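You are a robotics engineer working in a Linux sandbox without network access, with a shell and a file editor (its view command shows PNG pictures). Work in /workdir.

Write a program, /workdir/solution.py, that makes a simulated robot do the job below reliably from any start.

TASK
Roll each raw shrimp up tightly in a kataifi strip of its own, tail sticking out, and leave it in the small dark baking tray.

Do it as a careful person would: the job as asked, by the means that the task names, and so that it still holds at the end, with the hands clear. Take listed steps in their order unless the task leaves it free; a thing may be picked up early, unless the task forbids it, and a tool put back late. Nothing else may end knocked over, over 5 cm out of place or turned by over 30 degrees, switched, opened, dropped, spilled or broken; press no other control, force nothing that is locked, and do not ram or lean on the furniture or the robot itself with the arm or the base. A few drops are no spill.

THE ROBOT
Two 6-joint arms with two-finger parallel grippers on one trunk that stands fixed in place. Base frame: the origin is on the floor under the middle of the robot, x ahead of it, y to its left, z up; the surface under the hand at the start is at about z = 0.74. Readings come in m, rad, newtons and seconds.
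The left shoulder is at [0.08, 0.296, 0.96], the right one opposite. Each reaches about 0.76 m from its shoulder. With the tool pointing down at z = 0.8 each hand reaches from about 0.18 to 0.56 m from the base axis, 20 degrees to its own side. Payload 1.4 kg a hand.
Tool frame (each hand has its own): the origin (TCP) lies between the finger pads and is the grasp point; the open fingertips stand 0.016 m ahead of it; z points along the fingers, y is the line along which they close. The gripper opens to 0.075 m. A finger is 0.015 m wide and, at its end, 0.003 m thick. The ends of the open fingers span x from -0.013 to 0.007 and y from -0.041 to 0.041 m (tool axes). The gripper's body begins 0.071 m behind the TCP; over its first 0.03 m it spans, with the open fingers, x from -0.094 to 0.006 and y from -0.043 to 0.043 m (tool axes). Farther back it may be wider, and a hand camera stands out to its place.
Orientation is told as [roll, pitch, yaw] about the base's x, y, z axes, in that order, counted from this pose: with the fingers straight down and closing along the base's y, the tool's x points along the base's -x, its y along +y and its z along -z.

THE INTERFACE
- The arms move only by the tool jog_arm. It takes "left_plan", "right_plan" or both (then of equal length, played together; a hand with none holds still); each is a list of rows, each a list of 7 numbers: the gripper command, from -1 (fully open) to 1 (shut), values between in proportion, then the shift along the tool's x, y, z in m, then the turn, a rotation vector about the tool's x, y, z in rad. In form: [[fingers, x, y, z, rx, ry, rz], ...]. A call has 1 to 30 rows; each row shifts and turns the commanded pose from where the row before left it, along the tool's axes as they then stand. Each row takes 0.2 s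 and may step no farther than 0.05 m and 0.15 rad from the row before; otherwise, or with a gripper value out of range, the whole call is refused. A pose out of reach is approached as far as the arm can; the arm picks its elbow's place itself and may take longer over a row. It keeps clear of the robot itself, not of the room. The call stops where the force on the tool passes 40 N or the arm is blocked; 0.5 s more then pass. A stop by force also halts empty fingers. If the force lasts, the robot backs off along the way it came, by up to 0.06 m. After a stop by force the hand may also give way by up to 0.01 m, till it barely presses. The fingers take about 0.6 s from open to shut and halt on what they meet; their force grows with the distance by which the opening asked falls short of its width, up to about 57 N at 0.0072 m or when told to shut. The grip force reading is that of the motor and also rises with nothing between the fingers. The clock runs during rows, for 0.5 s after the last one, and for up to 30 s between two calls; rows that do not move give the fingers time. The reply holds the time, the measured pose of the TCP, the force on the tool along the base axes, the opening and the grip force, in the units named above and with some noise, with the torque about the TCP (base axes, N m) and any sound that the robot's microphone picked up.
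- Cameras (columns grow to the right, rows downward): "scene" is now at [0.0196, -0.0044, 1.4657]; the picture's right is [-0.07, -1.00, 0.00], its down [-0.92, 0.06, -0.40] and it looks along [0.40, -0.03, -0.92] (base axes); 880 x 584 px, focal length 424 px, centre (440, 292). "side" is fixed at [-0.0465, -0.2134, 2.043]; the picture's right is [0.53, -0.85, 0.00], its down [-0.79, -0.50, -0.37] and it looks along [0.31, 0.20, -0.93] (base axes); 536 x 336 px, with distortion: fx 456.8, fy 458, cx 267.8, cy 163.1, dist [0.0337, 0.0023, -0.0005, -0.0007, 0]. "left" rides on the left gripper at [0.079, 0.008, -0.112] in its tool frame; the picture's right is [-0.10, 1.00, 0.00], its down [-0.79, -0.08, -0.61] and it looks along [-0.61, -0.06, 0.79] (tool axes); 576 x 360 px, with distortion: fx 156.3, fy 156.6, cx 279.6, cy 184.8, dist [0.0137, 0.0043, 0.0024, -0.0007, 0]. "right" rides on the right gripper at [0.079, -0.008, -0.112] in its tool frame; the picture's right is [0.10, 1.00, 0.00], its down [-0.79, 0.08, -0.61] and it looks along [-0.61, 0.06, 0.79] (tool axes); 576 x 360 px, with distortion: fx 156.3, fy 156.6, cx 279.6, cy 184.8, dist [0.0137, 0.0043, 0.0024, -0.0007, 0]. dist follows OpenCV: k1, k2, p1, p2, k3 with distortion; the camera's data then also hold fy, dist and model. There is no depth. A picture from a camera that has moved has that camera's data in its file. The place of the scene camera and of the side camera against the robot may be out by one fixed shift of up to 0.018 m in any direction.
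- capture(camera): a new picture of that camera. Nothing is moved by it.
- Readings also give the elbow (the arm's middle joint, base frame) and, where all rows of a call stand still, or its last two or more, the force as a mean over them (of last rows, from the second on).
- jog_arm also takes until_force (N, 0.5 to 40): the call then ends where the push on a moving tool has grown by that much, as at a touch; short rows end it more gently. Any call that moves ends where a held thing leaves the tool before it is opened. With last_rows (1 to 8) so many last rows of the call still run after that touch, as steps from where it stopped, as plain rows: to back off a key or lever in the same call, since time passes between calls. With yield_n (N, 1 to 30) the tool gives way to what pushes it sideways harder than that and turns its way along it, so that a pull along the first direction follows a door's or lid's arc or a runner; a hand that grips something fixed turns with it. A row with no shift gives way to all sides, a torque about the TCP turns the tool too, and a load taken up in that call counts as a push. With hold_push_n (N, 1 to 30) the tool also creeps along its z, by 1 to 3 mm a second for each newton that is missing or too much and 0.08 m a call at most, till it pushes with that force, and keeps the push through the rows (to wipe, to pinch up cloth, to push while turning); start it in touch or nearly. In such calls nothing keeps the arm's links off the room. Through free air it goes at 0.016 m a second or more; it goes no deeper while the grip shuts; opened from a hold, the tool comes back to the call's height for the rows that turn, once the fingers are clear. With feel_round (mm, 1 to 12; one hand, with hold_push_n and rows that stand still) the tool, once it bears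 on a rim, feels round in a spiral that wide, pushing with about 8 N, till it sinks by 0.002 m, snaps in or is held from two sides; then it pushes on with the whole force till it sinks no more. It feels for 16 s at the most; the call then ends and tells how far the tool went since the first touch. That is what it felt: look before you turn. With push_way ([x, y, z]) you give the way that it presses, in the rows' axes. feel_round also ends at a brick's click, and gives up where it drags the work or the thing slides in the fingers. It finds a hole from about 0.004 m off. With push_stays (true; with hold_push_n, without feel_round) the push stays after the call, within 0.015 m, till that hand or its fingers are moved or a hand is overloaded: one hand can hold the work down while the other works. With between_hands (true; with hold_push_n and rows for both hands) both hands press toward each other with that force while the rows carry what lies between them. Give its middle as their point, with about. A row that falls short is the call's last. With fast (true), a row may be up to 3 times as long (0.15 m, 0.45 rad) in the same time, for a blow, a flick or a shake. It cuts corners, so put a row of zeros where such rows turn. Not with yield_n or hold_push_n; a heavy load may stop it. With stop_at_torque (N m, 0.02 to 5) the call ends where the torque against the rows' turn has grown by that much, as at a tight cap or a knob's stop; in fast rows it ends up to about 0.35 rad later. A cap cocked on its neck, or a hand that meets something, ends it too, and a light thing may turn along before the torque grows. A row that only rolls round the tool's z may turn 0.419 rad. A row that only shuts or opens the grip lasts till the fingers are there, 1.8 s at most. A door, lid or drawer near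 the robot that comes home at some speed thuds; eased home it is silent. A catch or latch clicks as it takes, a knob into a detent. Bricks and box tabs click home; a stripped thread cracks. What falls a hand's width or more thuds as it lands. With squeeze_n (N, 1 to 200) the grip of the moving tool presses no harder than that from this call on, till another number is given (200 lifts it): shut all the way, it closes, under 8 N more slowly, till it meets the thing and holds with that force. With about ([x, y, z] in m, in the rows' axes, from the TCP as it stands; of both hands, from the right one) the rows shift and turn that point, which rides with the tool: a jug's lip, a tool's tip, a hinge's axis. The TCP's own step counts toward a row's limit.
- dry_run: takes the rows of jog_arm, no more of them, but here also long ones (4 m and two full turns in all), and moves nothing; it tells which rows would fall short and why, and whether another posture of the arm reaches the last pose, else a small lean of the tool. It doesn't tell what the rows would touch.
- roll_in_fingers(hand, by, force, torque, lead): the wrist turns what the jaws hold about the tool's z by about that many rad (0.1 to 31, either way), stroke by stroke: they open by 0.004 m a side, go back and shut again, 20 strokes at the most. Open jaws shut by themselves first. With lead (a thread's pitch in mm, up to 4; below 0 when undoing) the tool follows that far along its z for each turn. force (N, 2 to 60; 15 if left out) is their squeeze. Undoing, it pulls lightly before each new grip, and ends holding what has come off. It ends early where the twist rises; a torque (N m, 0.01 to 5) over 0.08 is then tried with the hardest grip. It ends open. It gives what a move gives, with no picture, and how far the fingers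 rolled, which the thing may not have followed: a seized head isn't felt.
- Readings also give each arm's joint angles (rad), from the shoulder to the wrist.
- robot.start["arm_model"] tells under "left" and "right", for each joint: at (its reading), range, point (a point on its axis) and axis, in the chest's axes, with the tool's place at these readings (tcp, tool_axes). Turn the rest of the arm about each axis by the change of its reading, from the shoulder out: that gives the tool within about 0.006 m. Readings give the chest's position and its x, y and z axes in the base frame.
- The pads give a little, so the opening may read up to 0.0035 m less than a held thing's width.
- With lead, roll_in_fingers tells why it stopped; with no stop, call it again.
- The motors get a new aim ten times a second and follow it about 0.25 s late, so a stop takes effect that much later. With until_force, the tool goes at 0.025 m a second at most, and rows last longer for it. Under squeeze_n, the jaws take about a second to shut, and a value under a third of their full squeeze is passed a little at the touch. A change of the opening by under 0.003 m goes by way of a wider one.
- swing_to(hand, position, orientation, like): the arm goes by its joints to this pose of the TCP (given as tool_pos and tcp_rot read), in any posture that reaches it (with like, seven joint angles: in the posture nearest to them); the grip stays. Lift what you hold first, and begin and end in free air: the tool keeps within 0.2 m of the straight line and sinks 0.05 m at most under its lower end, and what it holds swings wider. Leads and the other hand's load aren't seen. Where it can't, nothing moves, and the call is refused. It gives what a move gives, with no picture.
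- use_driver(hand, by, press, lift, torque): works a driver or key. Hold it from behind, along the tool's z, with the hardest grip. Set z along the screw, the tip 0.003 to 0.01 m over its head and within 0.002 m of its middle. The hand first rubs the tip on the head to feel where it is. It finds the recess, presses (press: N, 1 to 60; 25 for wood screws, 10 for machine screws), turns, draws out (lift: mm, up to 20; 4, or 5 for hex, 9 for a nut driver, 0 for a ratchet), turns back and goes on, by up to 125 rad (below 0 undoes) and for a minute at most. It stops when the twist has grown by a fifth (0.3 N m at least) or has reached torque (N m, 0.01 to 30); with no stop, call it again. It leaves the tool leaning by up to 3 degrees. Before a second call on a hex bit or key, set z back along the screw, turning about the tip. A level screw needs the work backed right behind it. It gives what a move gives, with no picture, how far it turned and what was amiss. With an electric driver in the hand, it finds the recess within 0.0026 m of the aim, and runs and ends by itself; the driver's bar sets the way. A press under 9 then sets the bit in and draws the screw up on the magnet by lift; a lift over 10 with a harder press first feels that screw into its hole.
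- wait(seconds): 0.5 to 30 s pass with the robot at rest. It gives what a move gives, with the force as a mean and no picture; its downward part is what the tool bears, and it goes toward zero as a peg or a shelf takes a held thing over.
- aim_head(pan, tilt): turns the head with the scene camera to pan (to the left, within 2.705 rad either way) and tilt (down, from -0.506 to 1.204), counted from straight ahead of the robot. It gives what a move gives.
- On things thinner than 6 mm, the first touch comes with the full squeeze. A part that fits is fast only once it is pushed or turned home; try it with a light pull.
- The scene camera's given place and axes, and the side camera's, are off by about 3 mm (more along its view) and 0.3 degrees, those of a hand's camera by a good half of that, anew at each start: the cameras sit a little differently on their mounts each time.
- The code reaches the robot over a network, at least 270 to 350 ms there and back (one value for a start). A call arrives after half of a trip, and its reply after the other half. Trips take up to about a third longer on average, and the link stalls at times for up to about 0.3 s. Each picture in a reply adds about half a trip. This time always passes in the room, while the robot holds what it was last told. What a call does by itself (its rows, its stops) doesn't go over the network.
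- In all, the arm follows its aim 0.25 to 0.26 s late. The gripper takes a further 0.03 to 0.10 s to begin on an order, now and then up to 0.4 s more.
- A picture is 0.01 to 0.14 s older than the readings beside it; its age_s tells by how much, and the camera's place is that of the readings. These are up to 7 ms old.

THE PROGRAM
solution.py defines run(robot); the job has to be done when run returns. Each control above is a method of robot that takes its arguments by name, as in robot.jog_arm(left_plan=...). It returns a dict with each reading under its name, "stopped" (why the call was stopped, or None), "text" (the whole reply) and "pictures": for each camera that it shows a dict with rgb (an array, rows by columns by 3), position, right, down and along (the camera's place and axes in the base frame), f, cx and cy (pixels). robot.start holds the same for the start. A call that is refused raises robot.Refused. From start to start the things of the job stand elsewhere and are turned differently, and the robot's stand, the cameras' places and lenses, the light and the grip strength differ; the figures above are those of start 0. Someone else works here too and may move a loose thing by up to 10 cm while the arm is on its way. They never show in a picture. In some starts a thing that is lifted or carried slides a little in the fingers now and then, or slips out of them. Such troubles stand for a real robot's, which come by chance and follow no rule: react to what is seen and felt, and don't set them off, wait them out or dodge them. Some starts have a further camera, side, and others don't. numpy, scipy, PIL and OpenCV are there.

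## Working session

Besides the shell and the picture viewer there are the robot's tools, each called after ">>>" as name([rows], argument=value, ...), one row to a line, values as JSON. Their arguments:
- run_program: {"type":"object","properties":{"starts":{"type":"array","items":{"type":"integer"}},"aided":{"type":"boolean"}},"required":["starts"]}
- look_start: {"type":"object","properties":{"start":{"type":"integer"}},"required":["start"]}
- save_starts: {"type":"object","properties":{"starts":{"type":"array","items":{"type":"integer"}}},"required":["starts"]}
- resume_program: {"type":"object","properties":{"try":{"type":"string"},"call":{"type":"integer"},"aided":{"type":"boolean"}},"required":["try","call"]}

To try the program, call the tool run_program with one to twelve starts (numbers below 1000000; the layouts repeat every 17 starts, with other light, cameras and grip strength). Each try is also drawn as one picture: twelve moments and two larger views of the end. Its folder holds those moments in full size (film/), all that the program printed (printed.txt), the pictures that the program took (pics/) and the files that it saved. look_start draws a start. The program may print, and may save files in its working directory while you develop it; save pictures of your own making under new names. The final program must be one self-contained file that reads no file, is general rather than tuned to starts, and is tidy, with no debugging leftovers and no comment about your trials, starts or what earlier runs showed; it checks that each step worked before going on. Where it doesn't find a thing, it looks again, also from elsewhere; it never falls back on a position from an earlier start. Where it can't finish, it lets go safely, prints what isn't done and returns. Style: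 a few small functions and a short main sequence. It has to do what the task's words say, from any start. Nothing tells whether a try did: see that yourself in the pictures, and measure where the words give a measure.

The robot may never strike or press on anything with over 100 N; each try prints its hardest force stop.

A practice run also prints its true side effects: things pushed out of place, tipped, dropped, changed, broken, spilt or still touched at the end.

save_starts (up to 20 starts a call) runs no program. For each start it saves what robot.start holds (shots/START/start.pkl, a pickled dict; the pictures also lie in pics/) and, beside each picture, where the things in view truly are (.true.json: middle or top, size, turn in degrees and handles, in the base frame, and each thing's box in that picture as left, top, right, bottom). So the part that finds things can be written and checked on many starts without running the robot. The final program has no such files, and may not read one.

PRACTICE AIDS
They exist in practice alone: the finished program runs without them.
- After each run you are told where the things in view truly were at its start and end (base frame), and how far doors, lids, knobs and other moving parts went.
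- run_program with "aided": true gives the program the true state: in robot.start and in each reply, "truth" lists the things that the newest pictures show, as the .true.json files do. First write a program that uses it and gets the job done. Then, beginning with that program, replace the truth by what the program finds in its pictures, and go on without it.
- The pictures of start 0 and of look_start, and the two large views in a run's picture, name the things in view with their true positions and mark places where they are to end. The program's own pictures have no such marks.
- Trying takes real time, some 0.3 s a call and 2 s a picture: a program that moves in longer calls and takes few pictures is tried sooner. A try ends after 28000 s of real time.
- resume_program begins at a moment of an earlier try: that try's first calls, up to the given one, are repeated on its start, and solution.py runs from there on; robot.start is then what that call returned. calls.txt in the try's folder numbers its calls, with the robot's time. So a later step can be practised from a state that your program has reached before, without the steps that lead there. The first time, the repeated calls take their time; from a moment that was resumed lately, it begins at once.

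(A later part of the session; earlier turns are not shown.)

View /workdir/v/a.png

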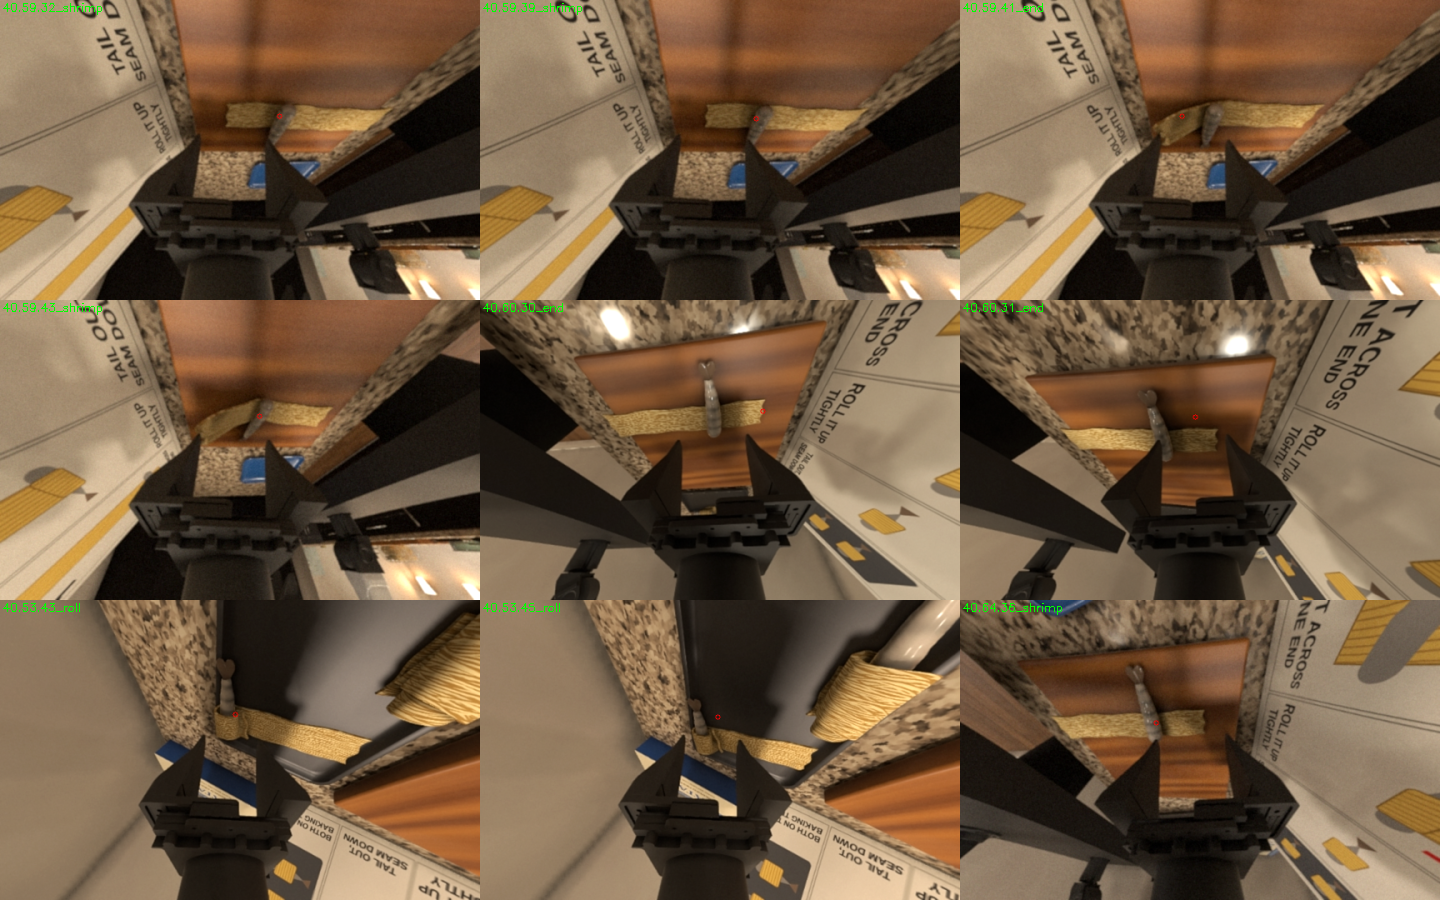

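```bash
cd /workdir/dev; wc -l p*.py; cat p0_head.py p1_arm.py
```

```text
  195 p0_head.py
  228 p1_arm.py
  166 p2_see.py
  518 p3_roll.py
   22 probe.py
 1129 total
"""Roll each shrimp up in its own kataifi strip and leave the rolls in the baking tray."""
from functools import partial
from itertools import product

import cv2
import numpy as np
from scipy import ndimage
from scipy.spatial.transform import Rotation

rad = np.radians
UP = np.array([0.0, 0.0, 1.0])
DOWN_POSE = np.diag([-1.0, 1.0, -1.0])
TIP = np.array([-0.003, 0.0, 0.016])       # middle of the fingertips in the tool frame
HAND_CORNERS = np.array([[0.082, 0, -0.112], [-0.094, 0, -0.08], [0, 0.04, -0.08], [0, -0.04, -0.08]])   # camera and body
PLATE_EDGE = np.array([0.19, 0.872])       # they keep ahead of this x or above this z
NEAREST_LANE = 0.308                       # least x at which a hand can work in the tray
OPEN = 0.075
WRIST_LAG = np.array([0, 0, 0, 0.45, 0.45, 0.45])          # in rows, behind the big joints
STICTION = rad([0.08, 0.2, 0.15, 0.5, 0.5, 0.5])
LEAST_ELBOW = rad(28)
ERROR_SPREAD = np.repeat([0.01, 0.06, 0.012, 0.001, 0.003], 3)   # big joints, wrist, base, camera place, camera turn

COUNTER_Z, BOARD_Z = 0.740, 0.762
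BOARD_SIZE = np.array([0.26, 0.30])
STRIP_LENGTH, STRIP_WIDTH, STRIP_THICK = 0.23, 0.038, 0.002
SHRIMP_LENGTH, SHRIMP_RADIUS = 0.095, 0.0105
GRIP_TO_HEAD, GRIP_TO_TAIL = 0.0265, 0.0685                # from the thickest part, which the strip goes round
SHRIMP_TINT = np.array([-0.07, -0.105])    # log red/green and log green/blue, against the counter's
STRIP_TINT = np.array([0.02, 0.235, 0.45])  # the same, and log brightness
TRAY_SIZE, TRAY_INSIDE = np.array([0.21, 0.17]), np.array([0.204, 0.164])
TRAY_FLOOR_Z, TRAY_RIM_Z, RIM_WIDTH = 0.744, 0.754, 0.005
FLAP = 0.074                               # length of strip before the shrimp
FOLD_RADIUS = 0.0135                       # of a shrimp in its first layer
HEAD_TURNS = ((0.0, 1.05), (0.2, 1.0), (-0.2, 1.1), (0.0, 0.9))
OTHER_VIEWS = ((0, 0, 0.02), (0.02, 0.015, 0.03), (-0.015, -0.02, 0.03))        # shifts of a hand that looks again
GRIP_HEIGHT = 0.006                        # of the fingertips over what a gripped shrimp lies on
CARRY_DEPTH = 0.005                        # of the fingertips past the middle of a carried roll
LEANS, ANY_LEANS, LOOK_TILT = rad([10, 15, 20, 25, 30, 5, 0]), rad(np.arange(-20, 36, 5)), rad(25)
FIRST_TILT, LAST_TILT = rad(-18), rad(42)  # between which the hand turns a roll that it holds
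SETTING_TILTS = (42, 35, 28)               # degrees by which the hand tilts forward to set a roll at the wall
WALL_GAP = 0.003                           # left between a roll and the tray's wall
GENTLE = 4                                 # squeeze on food, N


class Stuck(Exception):
    """A step that cannot be done."""


# ---------------------------------------------------------------- geometry

def turn(vector):
    return Rotation.from_rotvec(vector).as_matrix()


def turn_of(matrix):
    return Rotation.from_matrix(matrix).as_rotvec()


def unit(vector):
    return vector / np.linalg.norm(vector, axis=-1, keepdims=True)


def heading(angle):
    return np.array([np.cos(angle), np.sin(angle), 0.0])


def wrapped(angle, period=2 * np.pi):
    return (angle + period / 2) % period - period / 2


def squared_up(matrix):
    u, _, vt = np.linalg.svd(matrix)
    return u @ vt


def pose(point, yaw, tilt=0.0, lean=0.0):
    """Fingertip place and attitude: tilt leans the hand along its closing line, lean toward its camera."""
    return np.array([*point, yaw, tilt, lean], float)


def raised(place, by):
    return place + np.r_[UP * by, 0, 0, 0]


def attitude(place):
    return Rotation.from_euler("ZXY", [place[3], -place[4], -place[5]]).as_matrix() @ DOWN_POSE


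class Frame:
    """A level frame: a point, and a heading along which its first axis runs."""

    def __init__(self, point, yaw):
        self.point, self.yaw = np.array(point, float), float(yaw)
        self.axes = turn(UP * yaw)

    def at(self, along=0.0, across=0.0, up=0.0):
        return self.point + self.axes @ [along, across, up]

    def local(self, points):
        return (points - self.point) @ self.axes


class View:
    """A picture with the place and the lens of its camera."""

    def __init__(self, picture):
        self.rgb = np.asarray(picture["rgb"], np.float32)
        self.position = np.array(picture["position"], float)
        self.axes = squared_up(np.array([picture["right"], picture["down"], picture["along"]], float).T)
        self.lens = np.array([[picture["f"], 0, picture["cx"]], [0, picture.get("fy", picture["f"]), picture["cy"]],
                              [0, 0, 1]], float)
        self.distortion = np.array(picture.get("dist", np.zeros(5)), float)
        self.white = np.zeros(3)

    def pixels(self, points):
        x, y, z = np.moveaxis((points - self.position) @ self.axes, -1, 0)
        x, y = (np.clip(v / np.maximum(z, 1e-4), -3, 3) for v in (x, y))
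        k1, k2, p1, p2, k3 = self.distortion
        r2 = x * x + y * y
        gain = 1 + r2 * (k1 + r2 * (k2 + r2 * k3))
        x, y = x * gain + 2 * p1 * x * y + p2 * (r2 + 2 * x * x), y * gain + p1 * (r2 + 2 * y * y) + 2 * p2 * x * y
        return np.stack([x, y], -1) * self.lens.diagonal()[:2] + self.lens[:2, 2]

    def rays(self, pixels):
        """Directions through these pixels, in the camera's own axes."""
        flat = cv2.undistortPoints(np.float64(pixels).reshape(-1, 1, 2), self.lens, self.distortion)[:, 0]
        return np.c_[flat, np.ones(len(flat))]

    def colours(self, points):
        """Colours seen at a grid of points; black outside the picture."""
        return cv2.remap(self.rgb, self.pixels(points).astype(np.float32), None, cv2.INTER_LINEAR)

    def tints(self, points):
        return tint_of(self.colours(points)) - self.white


def tint_of(rgb):
    """Red against green, green against blue, and brightness, as logarithms."""
    return np.log(rgb + 4) @ np.float32([[1, 0, 0], [-1, 1, 1], [0, -1, 0]])


def grid(frame, along, across, cell):
    """Points of a level grid in this frame, between the given bounds."""
    a, b = np.meshgrid(np.arange(*along, cell), np.arange(*across, cell), indexing="ij")
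    return frame.point + a[..., None] * frame.axes[:, 0] + b[..., None] * frame.axes[:, 1]


def board_corners(board, margin=0.0):
    return np.array([board.at(*(BOARD_SIZE / 2 + margin) * signs) for signs in ((-1, -1), (1, -1), (1, 1), (-1, 1))])


def board_edges(view, board, reach):
    """Where the wood ends within so many pixels of the board's sides: their numbers, and rays in the camera's axes."""
    wood = view.colours(grid(board, (-0.1, 0.1), (-0.12, 0.12), 0.005)).reshape(-1, 3)
    ratio = np.exp(0.45 * np.percentile(tint_of(wood[wood[:, 0] >= min(40, wood[:, 0].max())])[:, 0], 60))
    picture = cv2.GaussianBlur(view.rgb, (0, 0), 0.7)
    picture = picture[..., 0] - ratio * picture[..., 1]
    corners, steps, sides, pixels = board_corners(board), np.arange(-reach - 5, reach + 5.1, 0.5), [], [np.zeros((0, 2))]
    for side, (start, end) in enumerate(zip(corners, np.roll(corners, -1, 0))):
        if np.cross(end - start, view.position - start)[2] < -0.001:
            continue                       # seen from outside, the board's flank blurs its edge
        line = view.pixels(start + np.linspace(0.04, 0.96, 60)[:, None] * (end - start))
        outward = unit(np.gradient(line, axis=0) + 1e-9) @ [[0, 1], [-1, 0]]
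        spots = line[:, None] + steps[:, None] * outward[:, None]
        red = ndimage.map_coordinates(picture, spots[..., ::-1].transpose(2, 0, 1), order=1, cval=np.nan)
        spans = np.lib.stride_tricks.sliding_window_view(red, 21, axis=1)
        inner, outer = spans[..., 2:8].mean(2), spans[..., 13:].mean(2)
        beyond = np.fmax.accumulate(outer[:, ::-1], axis=1)[:, ::-1]
        drop = np.nan_to_num(inner - np.clip(outer + beyond, 0, None) + (spans[..., 9] - spans[..., 11]) / 2)
        for row, best in enumerate(drop.argmax(1)):
            high, low = inner[row, best], outer[row, best]
            if drop[row, best] > 8 and high > 8 and low < 0.25 * high and beyond[row, best] < 0.5 * high:
                past = np.clip((spans[row, best, 5:16] - low) / (high - low), 0, 1).sum() - 5.5
                sides.append(side)
                pixels.append(spots[row, best + 10][None] + 0.5 * past * outward[row])
    return np.array(sides, int), unit(view.rays(np.vstack(pixels))) if sides else np.zeros((0, 3))


def edge_misses(position, axes, sides, rays, board):
    """The angles by which these rays of a camera pass their sides of the board."""
    corners = board_corners(board) - position
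    return np.sum(rays @ axes.T * unit(np.cross(np.roll(corners, -1, 0), corners))[sides], axis=1)


def robust_fit(misses, values, spread, scales):
    """The values that make most misses small; spread tells how far from zero each is expected."""
    for scale in scales:
        now = misses(values)
        slopes = np.array([misses(values + 1e-6 * e) - now for e in np.eye(len(values))]).T / 1e-6
        weights = 1 / (1 + (now / scale) ** 2) ** 2 / 0.025 ** 2
        values = values - np.linalg.solve(slopes.T @ (slopes * weights[:, None]) + np.diag(spread ** -2.0),
                                          slopes.T @ (weights * now) + values / spread ** 2)
    return values


# ---------------------------------------------------------------- the arms

class Arm:
    """One arm, steered by where its fingertips truly are."""

    def __init__(self, robot, name):
        self.robot, self.name = robot, name
        self.side = 1 if name == "left" else -1
        model, chest = robot.start["arm_model"][name], np.array(robot.start["chest position"])
        self.used = np.linalg.norm(model["axis"], axis=1) > 0.5
        self.zero, self.limits, self.axes = (np.array(model[k])[self.used] for k in ("at", "range", "axis"))
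        self.pivots = np.array(model["point"])[self.used] + chest
        self.tool = np.array(model["tcp"]) + chest, squared_up(np.array(model["tool_axes"]).T)
        self.lever = self.forward(np.array([0, 0.4, 1.5, 1.24, 1.57, 0]))[2][:3, 3:]
        self.error = np.zeros(15)          # true minus read, in the order of ERROR_SPREAD
        self.sightings = []                # joint angles, with the board's outline as seen from there
        self.sag = np.zeros(6)             # commanded minus reached joint angles
        self.opening = OPEN
        self.white = np.zeros(3)
        self.read(robot.start)
        self.restart()
        view, (point, axes) = View(robot.start["pictures"][name]), self.aim
        self.mount = axes.T @ (view.position - point), axes.T @ view.axes

    def read(self, reply):
        self.reply, self.width = reply, reply[self.name + "_width"]
        axes = Rotation.from_euler("xyz", reply[self.name + "_tcp_rot"]).as_matrix() @ DOWN_POSE
        self.joints = self.inverse(reply[self.name + "_tool_pos"], axes,
                                   np.array(reply[self.name + "_joint angles"])[self.used], 0)[0]

    def restart(self):
        """Go on from the measured pose, which a stop makes the commanded one."""
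        self.aim = self.forward(self.joints)[:2]
        self.goal, self.going = self.joints, np.zeros(6)
        self.place = self.true_place(self.joints)

    def forward(self, joints):
        """TCP, tool axes and Jacobian at these joint angles."""
        axes, shift, hinges, pivots = np.eye(3), np.zeros(3), [], []
        for axis, pivot, step in zip(self.axes, self.pivots, turn(unit(self.axes) * (joints - self.zero)[:, None])):
            hinges.append(axes @ axis)
            pivots.append(axes @ pivot + shift)
            axes = axes @ step
            shift = pivots[-1] - axes @ pivot
        point = axes @ self.tool[0] + shift
        return point, axes @ self.tool[1], np.c_[np.cross(hinges, point - pivots), hinges].T

    def inverse(self, point, axes, joints, margin):
        """Joint angles for a TCP pose, this far inside their limits, and by how much they miss it."""
        weight = np.repeat([1.0, 0.2], 3)
        for _ in range(30):
            here, turned, jacobian = self.forward(joints)
            miss = weight * np.r_[point - here, turn_of(axes @ turned.T)]
            if np.linalg.norm(miss) < 1e-5:
                break
            jacobian = jacobian * weight[:, None]
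            step = np.linalg.solve(jacobian.T @ jacobian + 1e-5 * np.eye(6), jacobian.T @ miss)
            joints = joints + step * min(1.0, 0.3 / np.abs(step).max())
            if margin:
                joints = np.clip(joints, self.limits[:, 0] + margin, self.limits[:, 1] - margin)
                joints[2] = max(joints[2], LEAST_ELBOW)
        return joints, np.linalg.norm(miss)

    def solve(self, place, seed=None):
        """Joint readings that bring the fingertips to this pose, and by how much they miss it."""
        if seed is None:
            swing = -self.side * np.arctan2(*(place[:3] - self.pivots[0])[1::-1])
            seed = np.array([swing, 0.6, 1.5, 0.9, 1.5, wrapped(self.side * place[3] + swing)])
        axes, offset = attitude(place), self.error[:6]
        joints, miss = self.inverse(place[:3] - axes @ TIP - self.base_shift(self.error), axes, seed + offset, 0.1)
        return joints - offset, miss

    def reaches(self, *places):
        """Whether the arm gets to all these poses and keeps its hand off the robot's own plate."""
        for place in places:
            joints, miss = self.solve(place)
            point, axes, _ = self.forward(joints)
            if miss > 5e-4 or np.any(np.all((point + HAND_CORNERS @ axes.T)[:, ::2] < PLATE_EDGE, axis=1)):
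                return False
        return True

    def least_lean(self, *places, leans=LEANS):
        """The least lean with which all these poses are reached, or None."""
        return next((lean for lean in leans if self.reaches(*(np.r_[place[:5], lean] for place in places))), None)

    def base_shift(self, error):
        """Wrist errors turn the hand but hardly shift the fingertips while they point down; this makes up for it."""
        return error[6:9] - self.lever @ error[3:6]

    def true_tool(self, joints, error):
        point, axes, _ = self.forward(joints + error[:6])
        return point + self.base_shift(error), axes

    def true_camera(self, joints, error):
        point, axes = self.true_tool(joints, error)
        return point + axes @ (self.mount[0] + error[9:12]), axes @ turn(error[12:]) @ self.mount[1]

    def true_place(self, joints):
        point, axes = self.true_tool(joints, self.error)
        yaw, tilt, lean = Rotation.from_matrix(axes @ DOWN_POSE).as_euler("ZXY")
        expected = self.side * (joints[5] - joints[0])
        return pose(point + axes @ TIP, expected + wrapped(yaw - expected), -tilt, -lean)

    def rows(self, goals, widths):
        """Rows that lead each joint by its lag and friction, so that the fingertips keep to the path."""
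        goals = np.vstack([goals[:1], goals, goals[-1:], goals[-1:]])
        speeds = (goals[2:] - goals[:-2]) / 2
        goals = (goals[2:] + 4 * goals[1:-1] + goals[:-2]) / 6
        rows = []
        for goal, speed, width in zip(goals, speeds, widths + widths[-1:]):
            self.going = np.clip(self.going + speed / STICTION, -1, 1)
            point, axes, _ = self.forward(goal + WRIST_LAG * speed + STICTION * self.going + self.sag)
            shift, swing = self.aim[1].T @ (point - self.aim[0]), turn_of(self.aim[1].T @ axes)
            parts = int(max(np.linalg.norm(shift) / 0.049, np.linalg.norm(swing) / 0.148)) + 1
            for part in range(parts):
                piece = turn(swing * part / parts).T @ shift / parts
                rows.append([float(1 - 2 * width / OPEN), *map(float, piece), *map(float, swing / parts)])
            self.aim = point, axes
        return rows

    def play(self, rows, **options):
        self.read(self.robot.jog_arm(**{self.name + "_plan": rows}, **options))
        if self.reply["stopped"] or "short" in self.reply["text"]:
            note("STOP", self.name, (self.reply["stopped"] or "")[:90], [l[60:190] for l in self.reply["text"].split("\n") if "short" in l]) #DBG
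            self.restart()
            return False
        return True

    def follow(self, goals, widths, free, thin=False):
        """Play these joint goals and openings, one for each row. True if nothing stopped the arm.

        A thin thing shifts in the fingers without being lost, so a stop for that reason does not end the move."""
        self.opening, place, first = widths[-1], self.place, 0
        while first < len(goals) - 1:
            count, before = 28, (self.aim, self.going)
            while len(rows := self.rows(goals[first:first + count + 1], widths[first:first + count + 1])) > 30:
                count, (self.aim, self.going) = count - 1, before
            if not self.play(rows):
                if not (thin and "left the tool" in (self.reply["stopped"] or "")):
                    return False
                count = 1 + np.abs(goals[first:first + count] - self.joints).sum(1).argmin()
            first += count
        self.goal, self.place = goals[-1], place
        if free:
            self.sag += 0.25 * np.clip(self.goal - self.joints, -0.02, 0.02)
        return True

    def move(self, *places, opening=None, step=0.02, swing=0.07, free=False, thin=False):
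        """Move along straight legs through these poses; an opening of 0 keeps the grip shut."""
        goals, widths = [self.goal], [self.opening]
        openings, steps = (np.broadcast_to(v, len(places)) for v in (self.opening if opening is None else opening, step))
        for place, width, step in zip(places, openings, steps):
            leg, before = place - self.place, widths[-1]
            leg[3] = wrapped(leg[3])
            count = int(np.ceil(max(np.linalg.norm(leg[:3]) / step, np.linalg.norm(leg[3:]) / swing, 1e-9)))
            for share in np.arange(1, count + 1) / count:
                goals.append(self.solve(self.place + share * leg, goals[-1])[0])
                widths.append(before + share * (width - before) if before else width)
            self.place = place
        return self.follow(np.array(goals), widths, free, thin)

    def travel(self, place, opening=None, step=0.04):
        """Go to a pose through free air, by the joints."""
        goal = self.solve(place)[0]
        count = int(max(np.abs(goal - self.goal).max() / 0.11, np.linalg.norm((place - self.place)[:3]) / step)) + 2
        self.place = place
        return self.follow(np.linspace(self.goal, goal, count + 1),
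                           [self.opening if opening is None else opening] * (count + 1), True)

    def feel(self, place):
        """Lower the fingers in small steps onto the surface expected at this pose. Returns the surface's height."""
        place = raised(place, self.corner(place) + 0.009)
        self.move(place, free=True)
        idle = self.reply[self.name + "_wrist_force"][2]
        for depth in np.arange(0.002, 0.03, 0.002):
            if not self.move(raised(place, -depth)) or self.reply[self.name + "_wrist_force"][2] > idle + 7:
                break
        return self.true_place(self.joints)[2] - self.corner(place)

    def corner(self, place):
        """How far the lowest corner of a finger lies under the middle of the fingertips."""
        return self.opening / 2 * abs(np.sin(place[4])) + 0.0075 * abs(np.sin(place[5]))

    def grip(self, opening, force=200):
        """Set the opening; 0 shuts with this force. Returns the width reached."""
        self.opening = opening
        self.play([[1 - 2 * opening / OPEN] + [0.0] * 6] * 2, squeeze_n=force)
        return self.width

    def holds(self):
        return self.opening == 0 and self.width > 0.015

    def look(self):
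        """A new view from the hand's camera, put at the place where that camera truly is."""
        view = View(self.robot.capture(camera=self.name)["pictures"][self.name])
        axes = view.axes @ self.mount[1].T
        self.joints = self.inverse(view.position - axes @ self.mount[0], axes, self.joints, 0)[0]
        view.position, view.axes = self.true_camera(self.joints, self.error)
        view.white = self.white
        return view

    def seek(self, find, *hints):
        """What find makes of the hand's view, or None. The hand rises and shifts for further looks if need be."""
        home, found = self.place, find(self.look(), *hints)
        for shift in OTHER_VIEWS:
            if not found and self.reaches(place := home + np.r_[shift, 0, 0, 0]):
                self.move(place, free=True)
                found = find(self.look(), *hints)
        return found

    def learn_from(self, view, board):
        """Refit the arm's errors to all its views of the board. Returns how many edge points of this view fit."""
        self.sightings.append((self.joints, view))
        for reach in (35, 15, 8, 4) if len(self.sightings) < 4 else (10, 4):
            edges = []
            for joints, seen in self.sightings:
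                seen.position, seen.axes = self.true_camera(joints, self.error)
                edges.append((joints, board_edges(seen, board, reach)))

            def misses(error):
                return np.concatenate([edge_misses(*self.true_camera(j, error), *found, board) for j, found in edges])

            self.error = robust_fit(misses, self.error, ERROR_SPREAD, np.geomspace(reach / 150, reach / 600, 4))
        self.place = self.true_place(self.goal)
        view.position, view.axes = self.true_camera(self.joints, self.error)
        return np.sum(np.abs(edge_misses(view.position, view.axes, *edges[-1][1], board)) < 0.012)
```

```bash
cd /workdir/dev; cat p2_see.py
```

```text
# ---------------------------------------------------------------- seeing

def woodiness(tint):
    return np.clip(tint[..., 0] / 0.15, 0, 1)


def yellowness(tint):
    redder = tint[..., 0] - 0.36 * tint[..., 1]
    return np.clip(tint[..., 1] / 0.14 - 0.25, 0, 1) * np.clip(0.9 - redder / 0.09, 0, 1) * (redder > -0.2)


def darkness(tint):
    dark = np.clip(-(tint[..., 0] + tint[..., 1]) / 0.25, 0, 1) * (tint[..., 0] > -0.3)
    return np.where(tint[..., 2] > -2.8, dark, 0.4)        # black lies outside the picture


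def greyness(tint):
    distance = np.linalg.norm((tint[..., :2] - SHRIMP_TINT) / [0.07, 0.085], axis=-1)
    return np.exp(-distance ** 4) * np.clip(tint[..., 2] / 0.4 + 3, 0, 1)


def box_outline(size, along, across):
    return np.maximum(np.abs(along) - size[0] / 2, np.abs(across) - size[1] / 2)


def shrimp_outline(along, across):
    radius = np.interp(along, [-0.053, -0.03, -0.005, 0.017], [0.0055, 0.008, 0.0102, 0.0097])
    return np.maximum(np.hypot(np.maximum(along - 0.017, 0), across) - radius, -0.053 - along)


def matches(values, points, outline, half, band, angles, depth=1.0):
    """Places where the values are high inside an outline, to this depth, and low in a band round it.

    Returns (score, frame) pairs, best first."""
    cell = np.linalg.norm(points[1, 0] - points[0, 0])
    steps = np.arange(-int(half / cell), int(half / cell) + 1) * cell
    offsets = steps[:, None, None] * unit(points[1, 0] - points[0, 0]) + steps[None, :, None] * unit(points[0, 1] - points[0, 0])
    scores = []
    for angle in angles:
        distance = outline(offsets @ heading(angle), offsets @ heading(angle + np.pi / 2))
        core, body, whole = (np.clip(0.5 - (distance - edge) / cell, 0, 1) for edge in (-depth, 0, band))
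        inside, outside = body - core, whole - body
        scores.append(cv2.filter2D(np.float32(values), -1, np.float32(inside / inside.sum() - outside / outside.sum())))
    best, turns = np.max(scores, 0), np.argmax(scores, 0)
    peaks = np.argwhere(best == ndimage.maximum_filter(best, int(0.06 / cell)))
    return sorted(((best[i, j], Frame(points[i, j], angles[turns[i, j]])) for i, j in peaks), key=lambda match: -match[0])


def granite_tint(view, board):
    """The colour of the counter beside the board, against which all tints of this camera are told."""
    points = grid(Frame(board.at(up=COUNTER_Z - BOARD_Z), board.yaw), (-0.16, 0.13), (-0.19, 0.19), 0.002)
    colours = view.colours(points)[box_outline(BOARD_SIZE, *board.local(points).transpose(2, 0, 1)[:2]) > 0.015]
    return np.median(tint_of(colours[colours.sum(1) > 30]), 0)


def find_board(view):
    """The board's top. The camera's height is put right by the board's known size."""
    points = grid(Frame(UP * BOARD_Z, 0), (0.17, 0.75), (-0.45, 0.45), 0.004)
    view.white = np.median(tint_of(view.colours(points[20:110, 15:-15])), (0, 1))
    score, board = matches(woodiness(view.tints(points)), points, partial(box_outline, BOARD_SIZE), 0.22, 0.02,
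                           rad(np.arange(-30, 31, 2)))[0]
    if score < 0.35:
        return None
    for reach in (8, 3):
        sides, rays = board_edges(view, board, reach)

        def misses(change):
            moved = Frame(board.point + change[:3], board.yaw + change[3])
            return 3 * edge_misses(view.position, view.axes, sides, rays, moved)

        change = robust_fit(misses, np.zeros(4), np.array([0.02, 0.02, 0.012, 0.1]), np.geomspace(0.05, 0.01, 4))
        board = Frame(board.point + change[:3] * [1, 1, 0], board.yaw + change[3])
        view.position[2] -= change[2]
    view.white = granite_tint(view, board)
    return board


def find_strips(view, board):
    """The middle of each strip that lies flat on the board, heading away from the robot."""
    points = grid(board, (-0.19, 0.17), (-0.17, 0.17), 0.0015)
    found = matches(yellowness(view.tints(points)), points, partial(box_outline, (STRIP_LENGTH, STRIP_WIDTH)), 0.135, 0.012,
                    board.yaw + rad(np.arange(-12, 12.1, 0.5)))
    return [strip for score, strip in found[:2] if score > 0.5]


def find_tray(view, board):
    points = grid(Frame(board.point * [1, 1, 0] + [0, 0, TRAY_RIM_Z], 0), (-0.3, 0.3), (-0.56, -0.1), 0.002)
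    tint = view.tints(points)
    score, tray = matches(darkness(tint), points, partial(box_outline, TRAY_SIZE), 0.15, 0.015, rad(np.arange(-40, 41, 2)))[0]
    return Frame([*tray.point[:2], TRAY_FLOOR_Z], tray.yaw) if score > 0.35 else None


def find_shrimps(view, around, size, cell, angles):
    """Bare shrimps near this point of a floor, clearest first: frames under their thickest part that point to the head."""
    points = grid(Frame(around + UP * SHRIMP_RADIUS, 0), (-size[0], size[0]), (-size[1], size[1]), cell)
    found = matches(greyness(view.tints(points)), points, shrimp_outline, 0.065, 0.007, angles)
    return [(score, Frame(shrimp.at(up=-SHRIMP_RADIUS), shrimp.yaw)) for score, shrimp in found if score > 0.1]


def strip_white(view, strips):
    """The counter's tint for this camera, told from the strips that it sees."""
    colours = np.concatenate([view.colours(grid(strip, (-0.09, 0.09), (-0.01, 0.01), 0.002)).reshape(-1, 3) for strip in strips])
    colours = colours[colours.sum(1) > 0.5 * np.percentile(colours.sum(1), 90)]
    return np.median(tint_of(colours), 0) - STRIP_TINT


def end_outline(along, across):
    return np.maximum(np.abs(across) - STRIP_WIDTH / 2, -along)


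def find_shrimp(view, near, swing=180):
    """The bare shrimp that lies close to this frame and points its way within so many degrees, or None."""
    found = find_shrimps(view, near.point, (0.075, 0.075), 0.0015, near.yaw + rad(np.arange(-swing, swing, 3)))
    return found[0][1] if found and found[0][0] > 0.35 else None


def find_bare_shrimps(view, board):
    """Shrimps on the board or on the counter to its left, each with how clearly it shows."""
    middle, size = np.array([0.46, board.point[1] + 0.16, COUNTER_Z + 0.003]), np.array([0.29, 0.34])
    found = [(score, shrimp) for score, shrimp in find_shrimps(view, middle, size, 0.002, rad(np.arange(0, 360, 5)))
             if score > 0.5 and np.all(np.abs(shrimp.point - middle)[:2] < size - 0.03)]
    for _, shrimp in found:
        if box_outline(BOARD_SIZE, *board.local(shrimp.point)[:2]) < 0.005:
            shrimp.point += (view.position - shrimp.point) * (BOARD_Z - middle[2]) / (view.position[2] - middle[2])
    return found


def find_end(view, lane):
    """The lane, moved to where the end of its strip lies, or None."""
    points = grid(Frame(lane.at(up=STRIP_THICK), lane.yaw), (-0.07, 0.07), (-0.06, 0.06), 0.001)
    found = matches(yellowness(view.tints(points)), points, end_outline, 0.04, 0.008, lane.yaw + rad(np.arange(-6, 7, 2)))
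    return next((Lane(end.at(up=-STRIP_THICK), lane.yaw) for score, end in found
                 if score > 0.4 and np.abs(lane.local(end.point)).max() < 0.035), None)


def pastry(view, points):
    """Which of these points show kataifi, and not just its mirror image in the tray."""
    tint = view.tints(points)
    yellow = ndimage.median_filter(yellowness(tint), 3) > 0.45
    return yellow & (tint[..., 2] > np.median(tint[yellow, 2]) - 0.85) if yellow.any() else yellow


def find_roll(view, near, radius):
    """A lane that starts under the wrapped shrimp close to this one, or None. It tells where the strip's free end is."""
    ahead, _, above = near.local(view.position) - UP * radius
    points = grid(Frame(near.at(up=radius), near.yaw), (-0.06, 0.06), (-0.045, 0.045), 0.001)
    sleeve = pastry(view, points)
    back = np.argmax(ndimage.minimum_filter1d(sleeve.sum(1), 9, origin=-4) > 13)
    if not 3 < back < 90 or sleeve[back + 4:back + 24].sum(1).min() < 18:
        return None
    across = np.average(np.arange(90), weights=sleeve[back + 1:back + 7].sum(0))
    roll = Lane(points[back, int(across)] + near.axes @ [(radius + 0.002) * np.hypot(1, ahead / above), 0, -radius], near.yaw)
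    flat = pastry(view, grid(Frame(roll.at(up=STRIP_THICK), near.yaw), (-0.01, 0.19), (-0.055, 0.055), 0.001))
    roll.loose = 0.001 * np.argmax(np.cumsum(np.minimum(flat.sum(1), 32) - 14)) - 0.01
    return roll


def find_wall(view, wall, middle):
    """The lane from the tray's wall, moved to where the tray's rim now is, or None. The tray's middle lies so far across."""
    centre = Frame(wall.at(TRAY_INSIDE[1] / 2, middle, TRAY_RIM_Z - TRAY_FLOOR_Z), wall.yaw)
    points = grid(centre, (-0.15, 0.15), (-0.17, 0.17), 0.001)
    found = matches(darkness(view.tints(points)), points, partial(box_outline, TRAY_SIZE[::-1] + 0.004), 0.135, 0.005,
                    wall.yaw + rad(np.arange(-10, 10.1, 1)), 0.005)
    Lane.score = next((score for score, tray in found if np.linalg.norm(tray.point - centre.point) < 0.035), 0) #DBG2
    return next((Lane(tray.at(-TRAY_INSIDE[1] / 2, -middle, TRAY_FLOOR_Z - TRAY_RIM_Z), tray.yaw) for score, tray in found
                 if score > 0.1 and np.linalg.norm(tray.point - centre.point) < 0.035), None)
```

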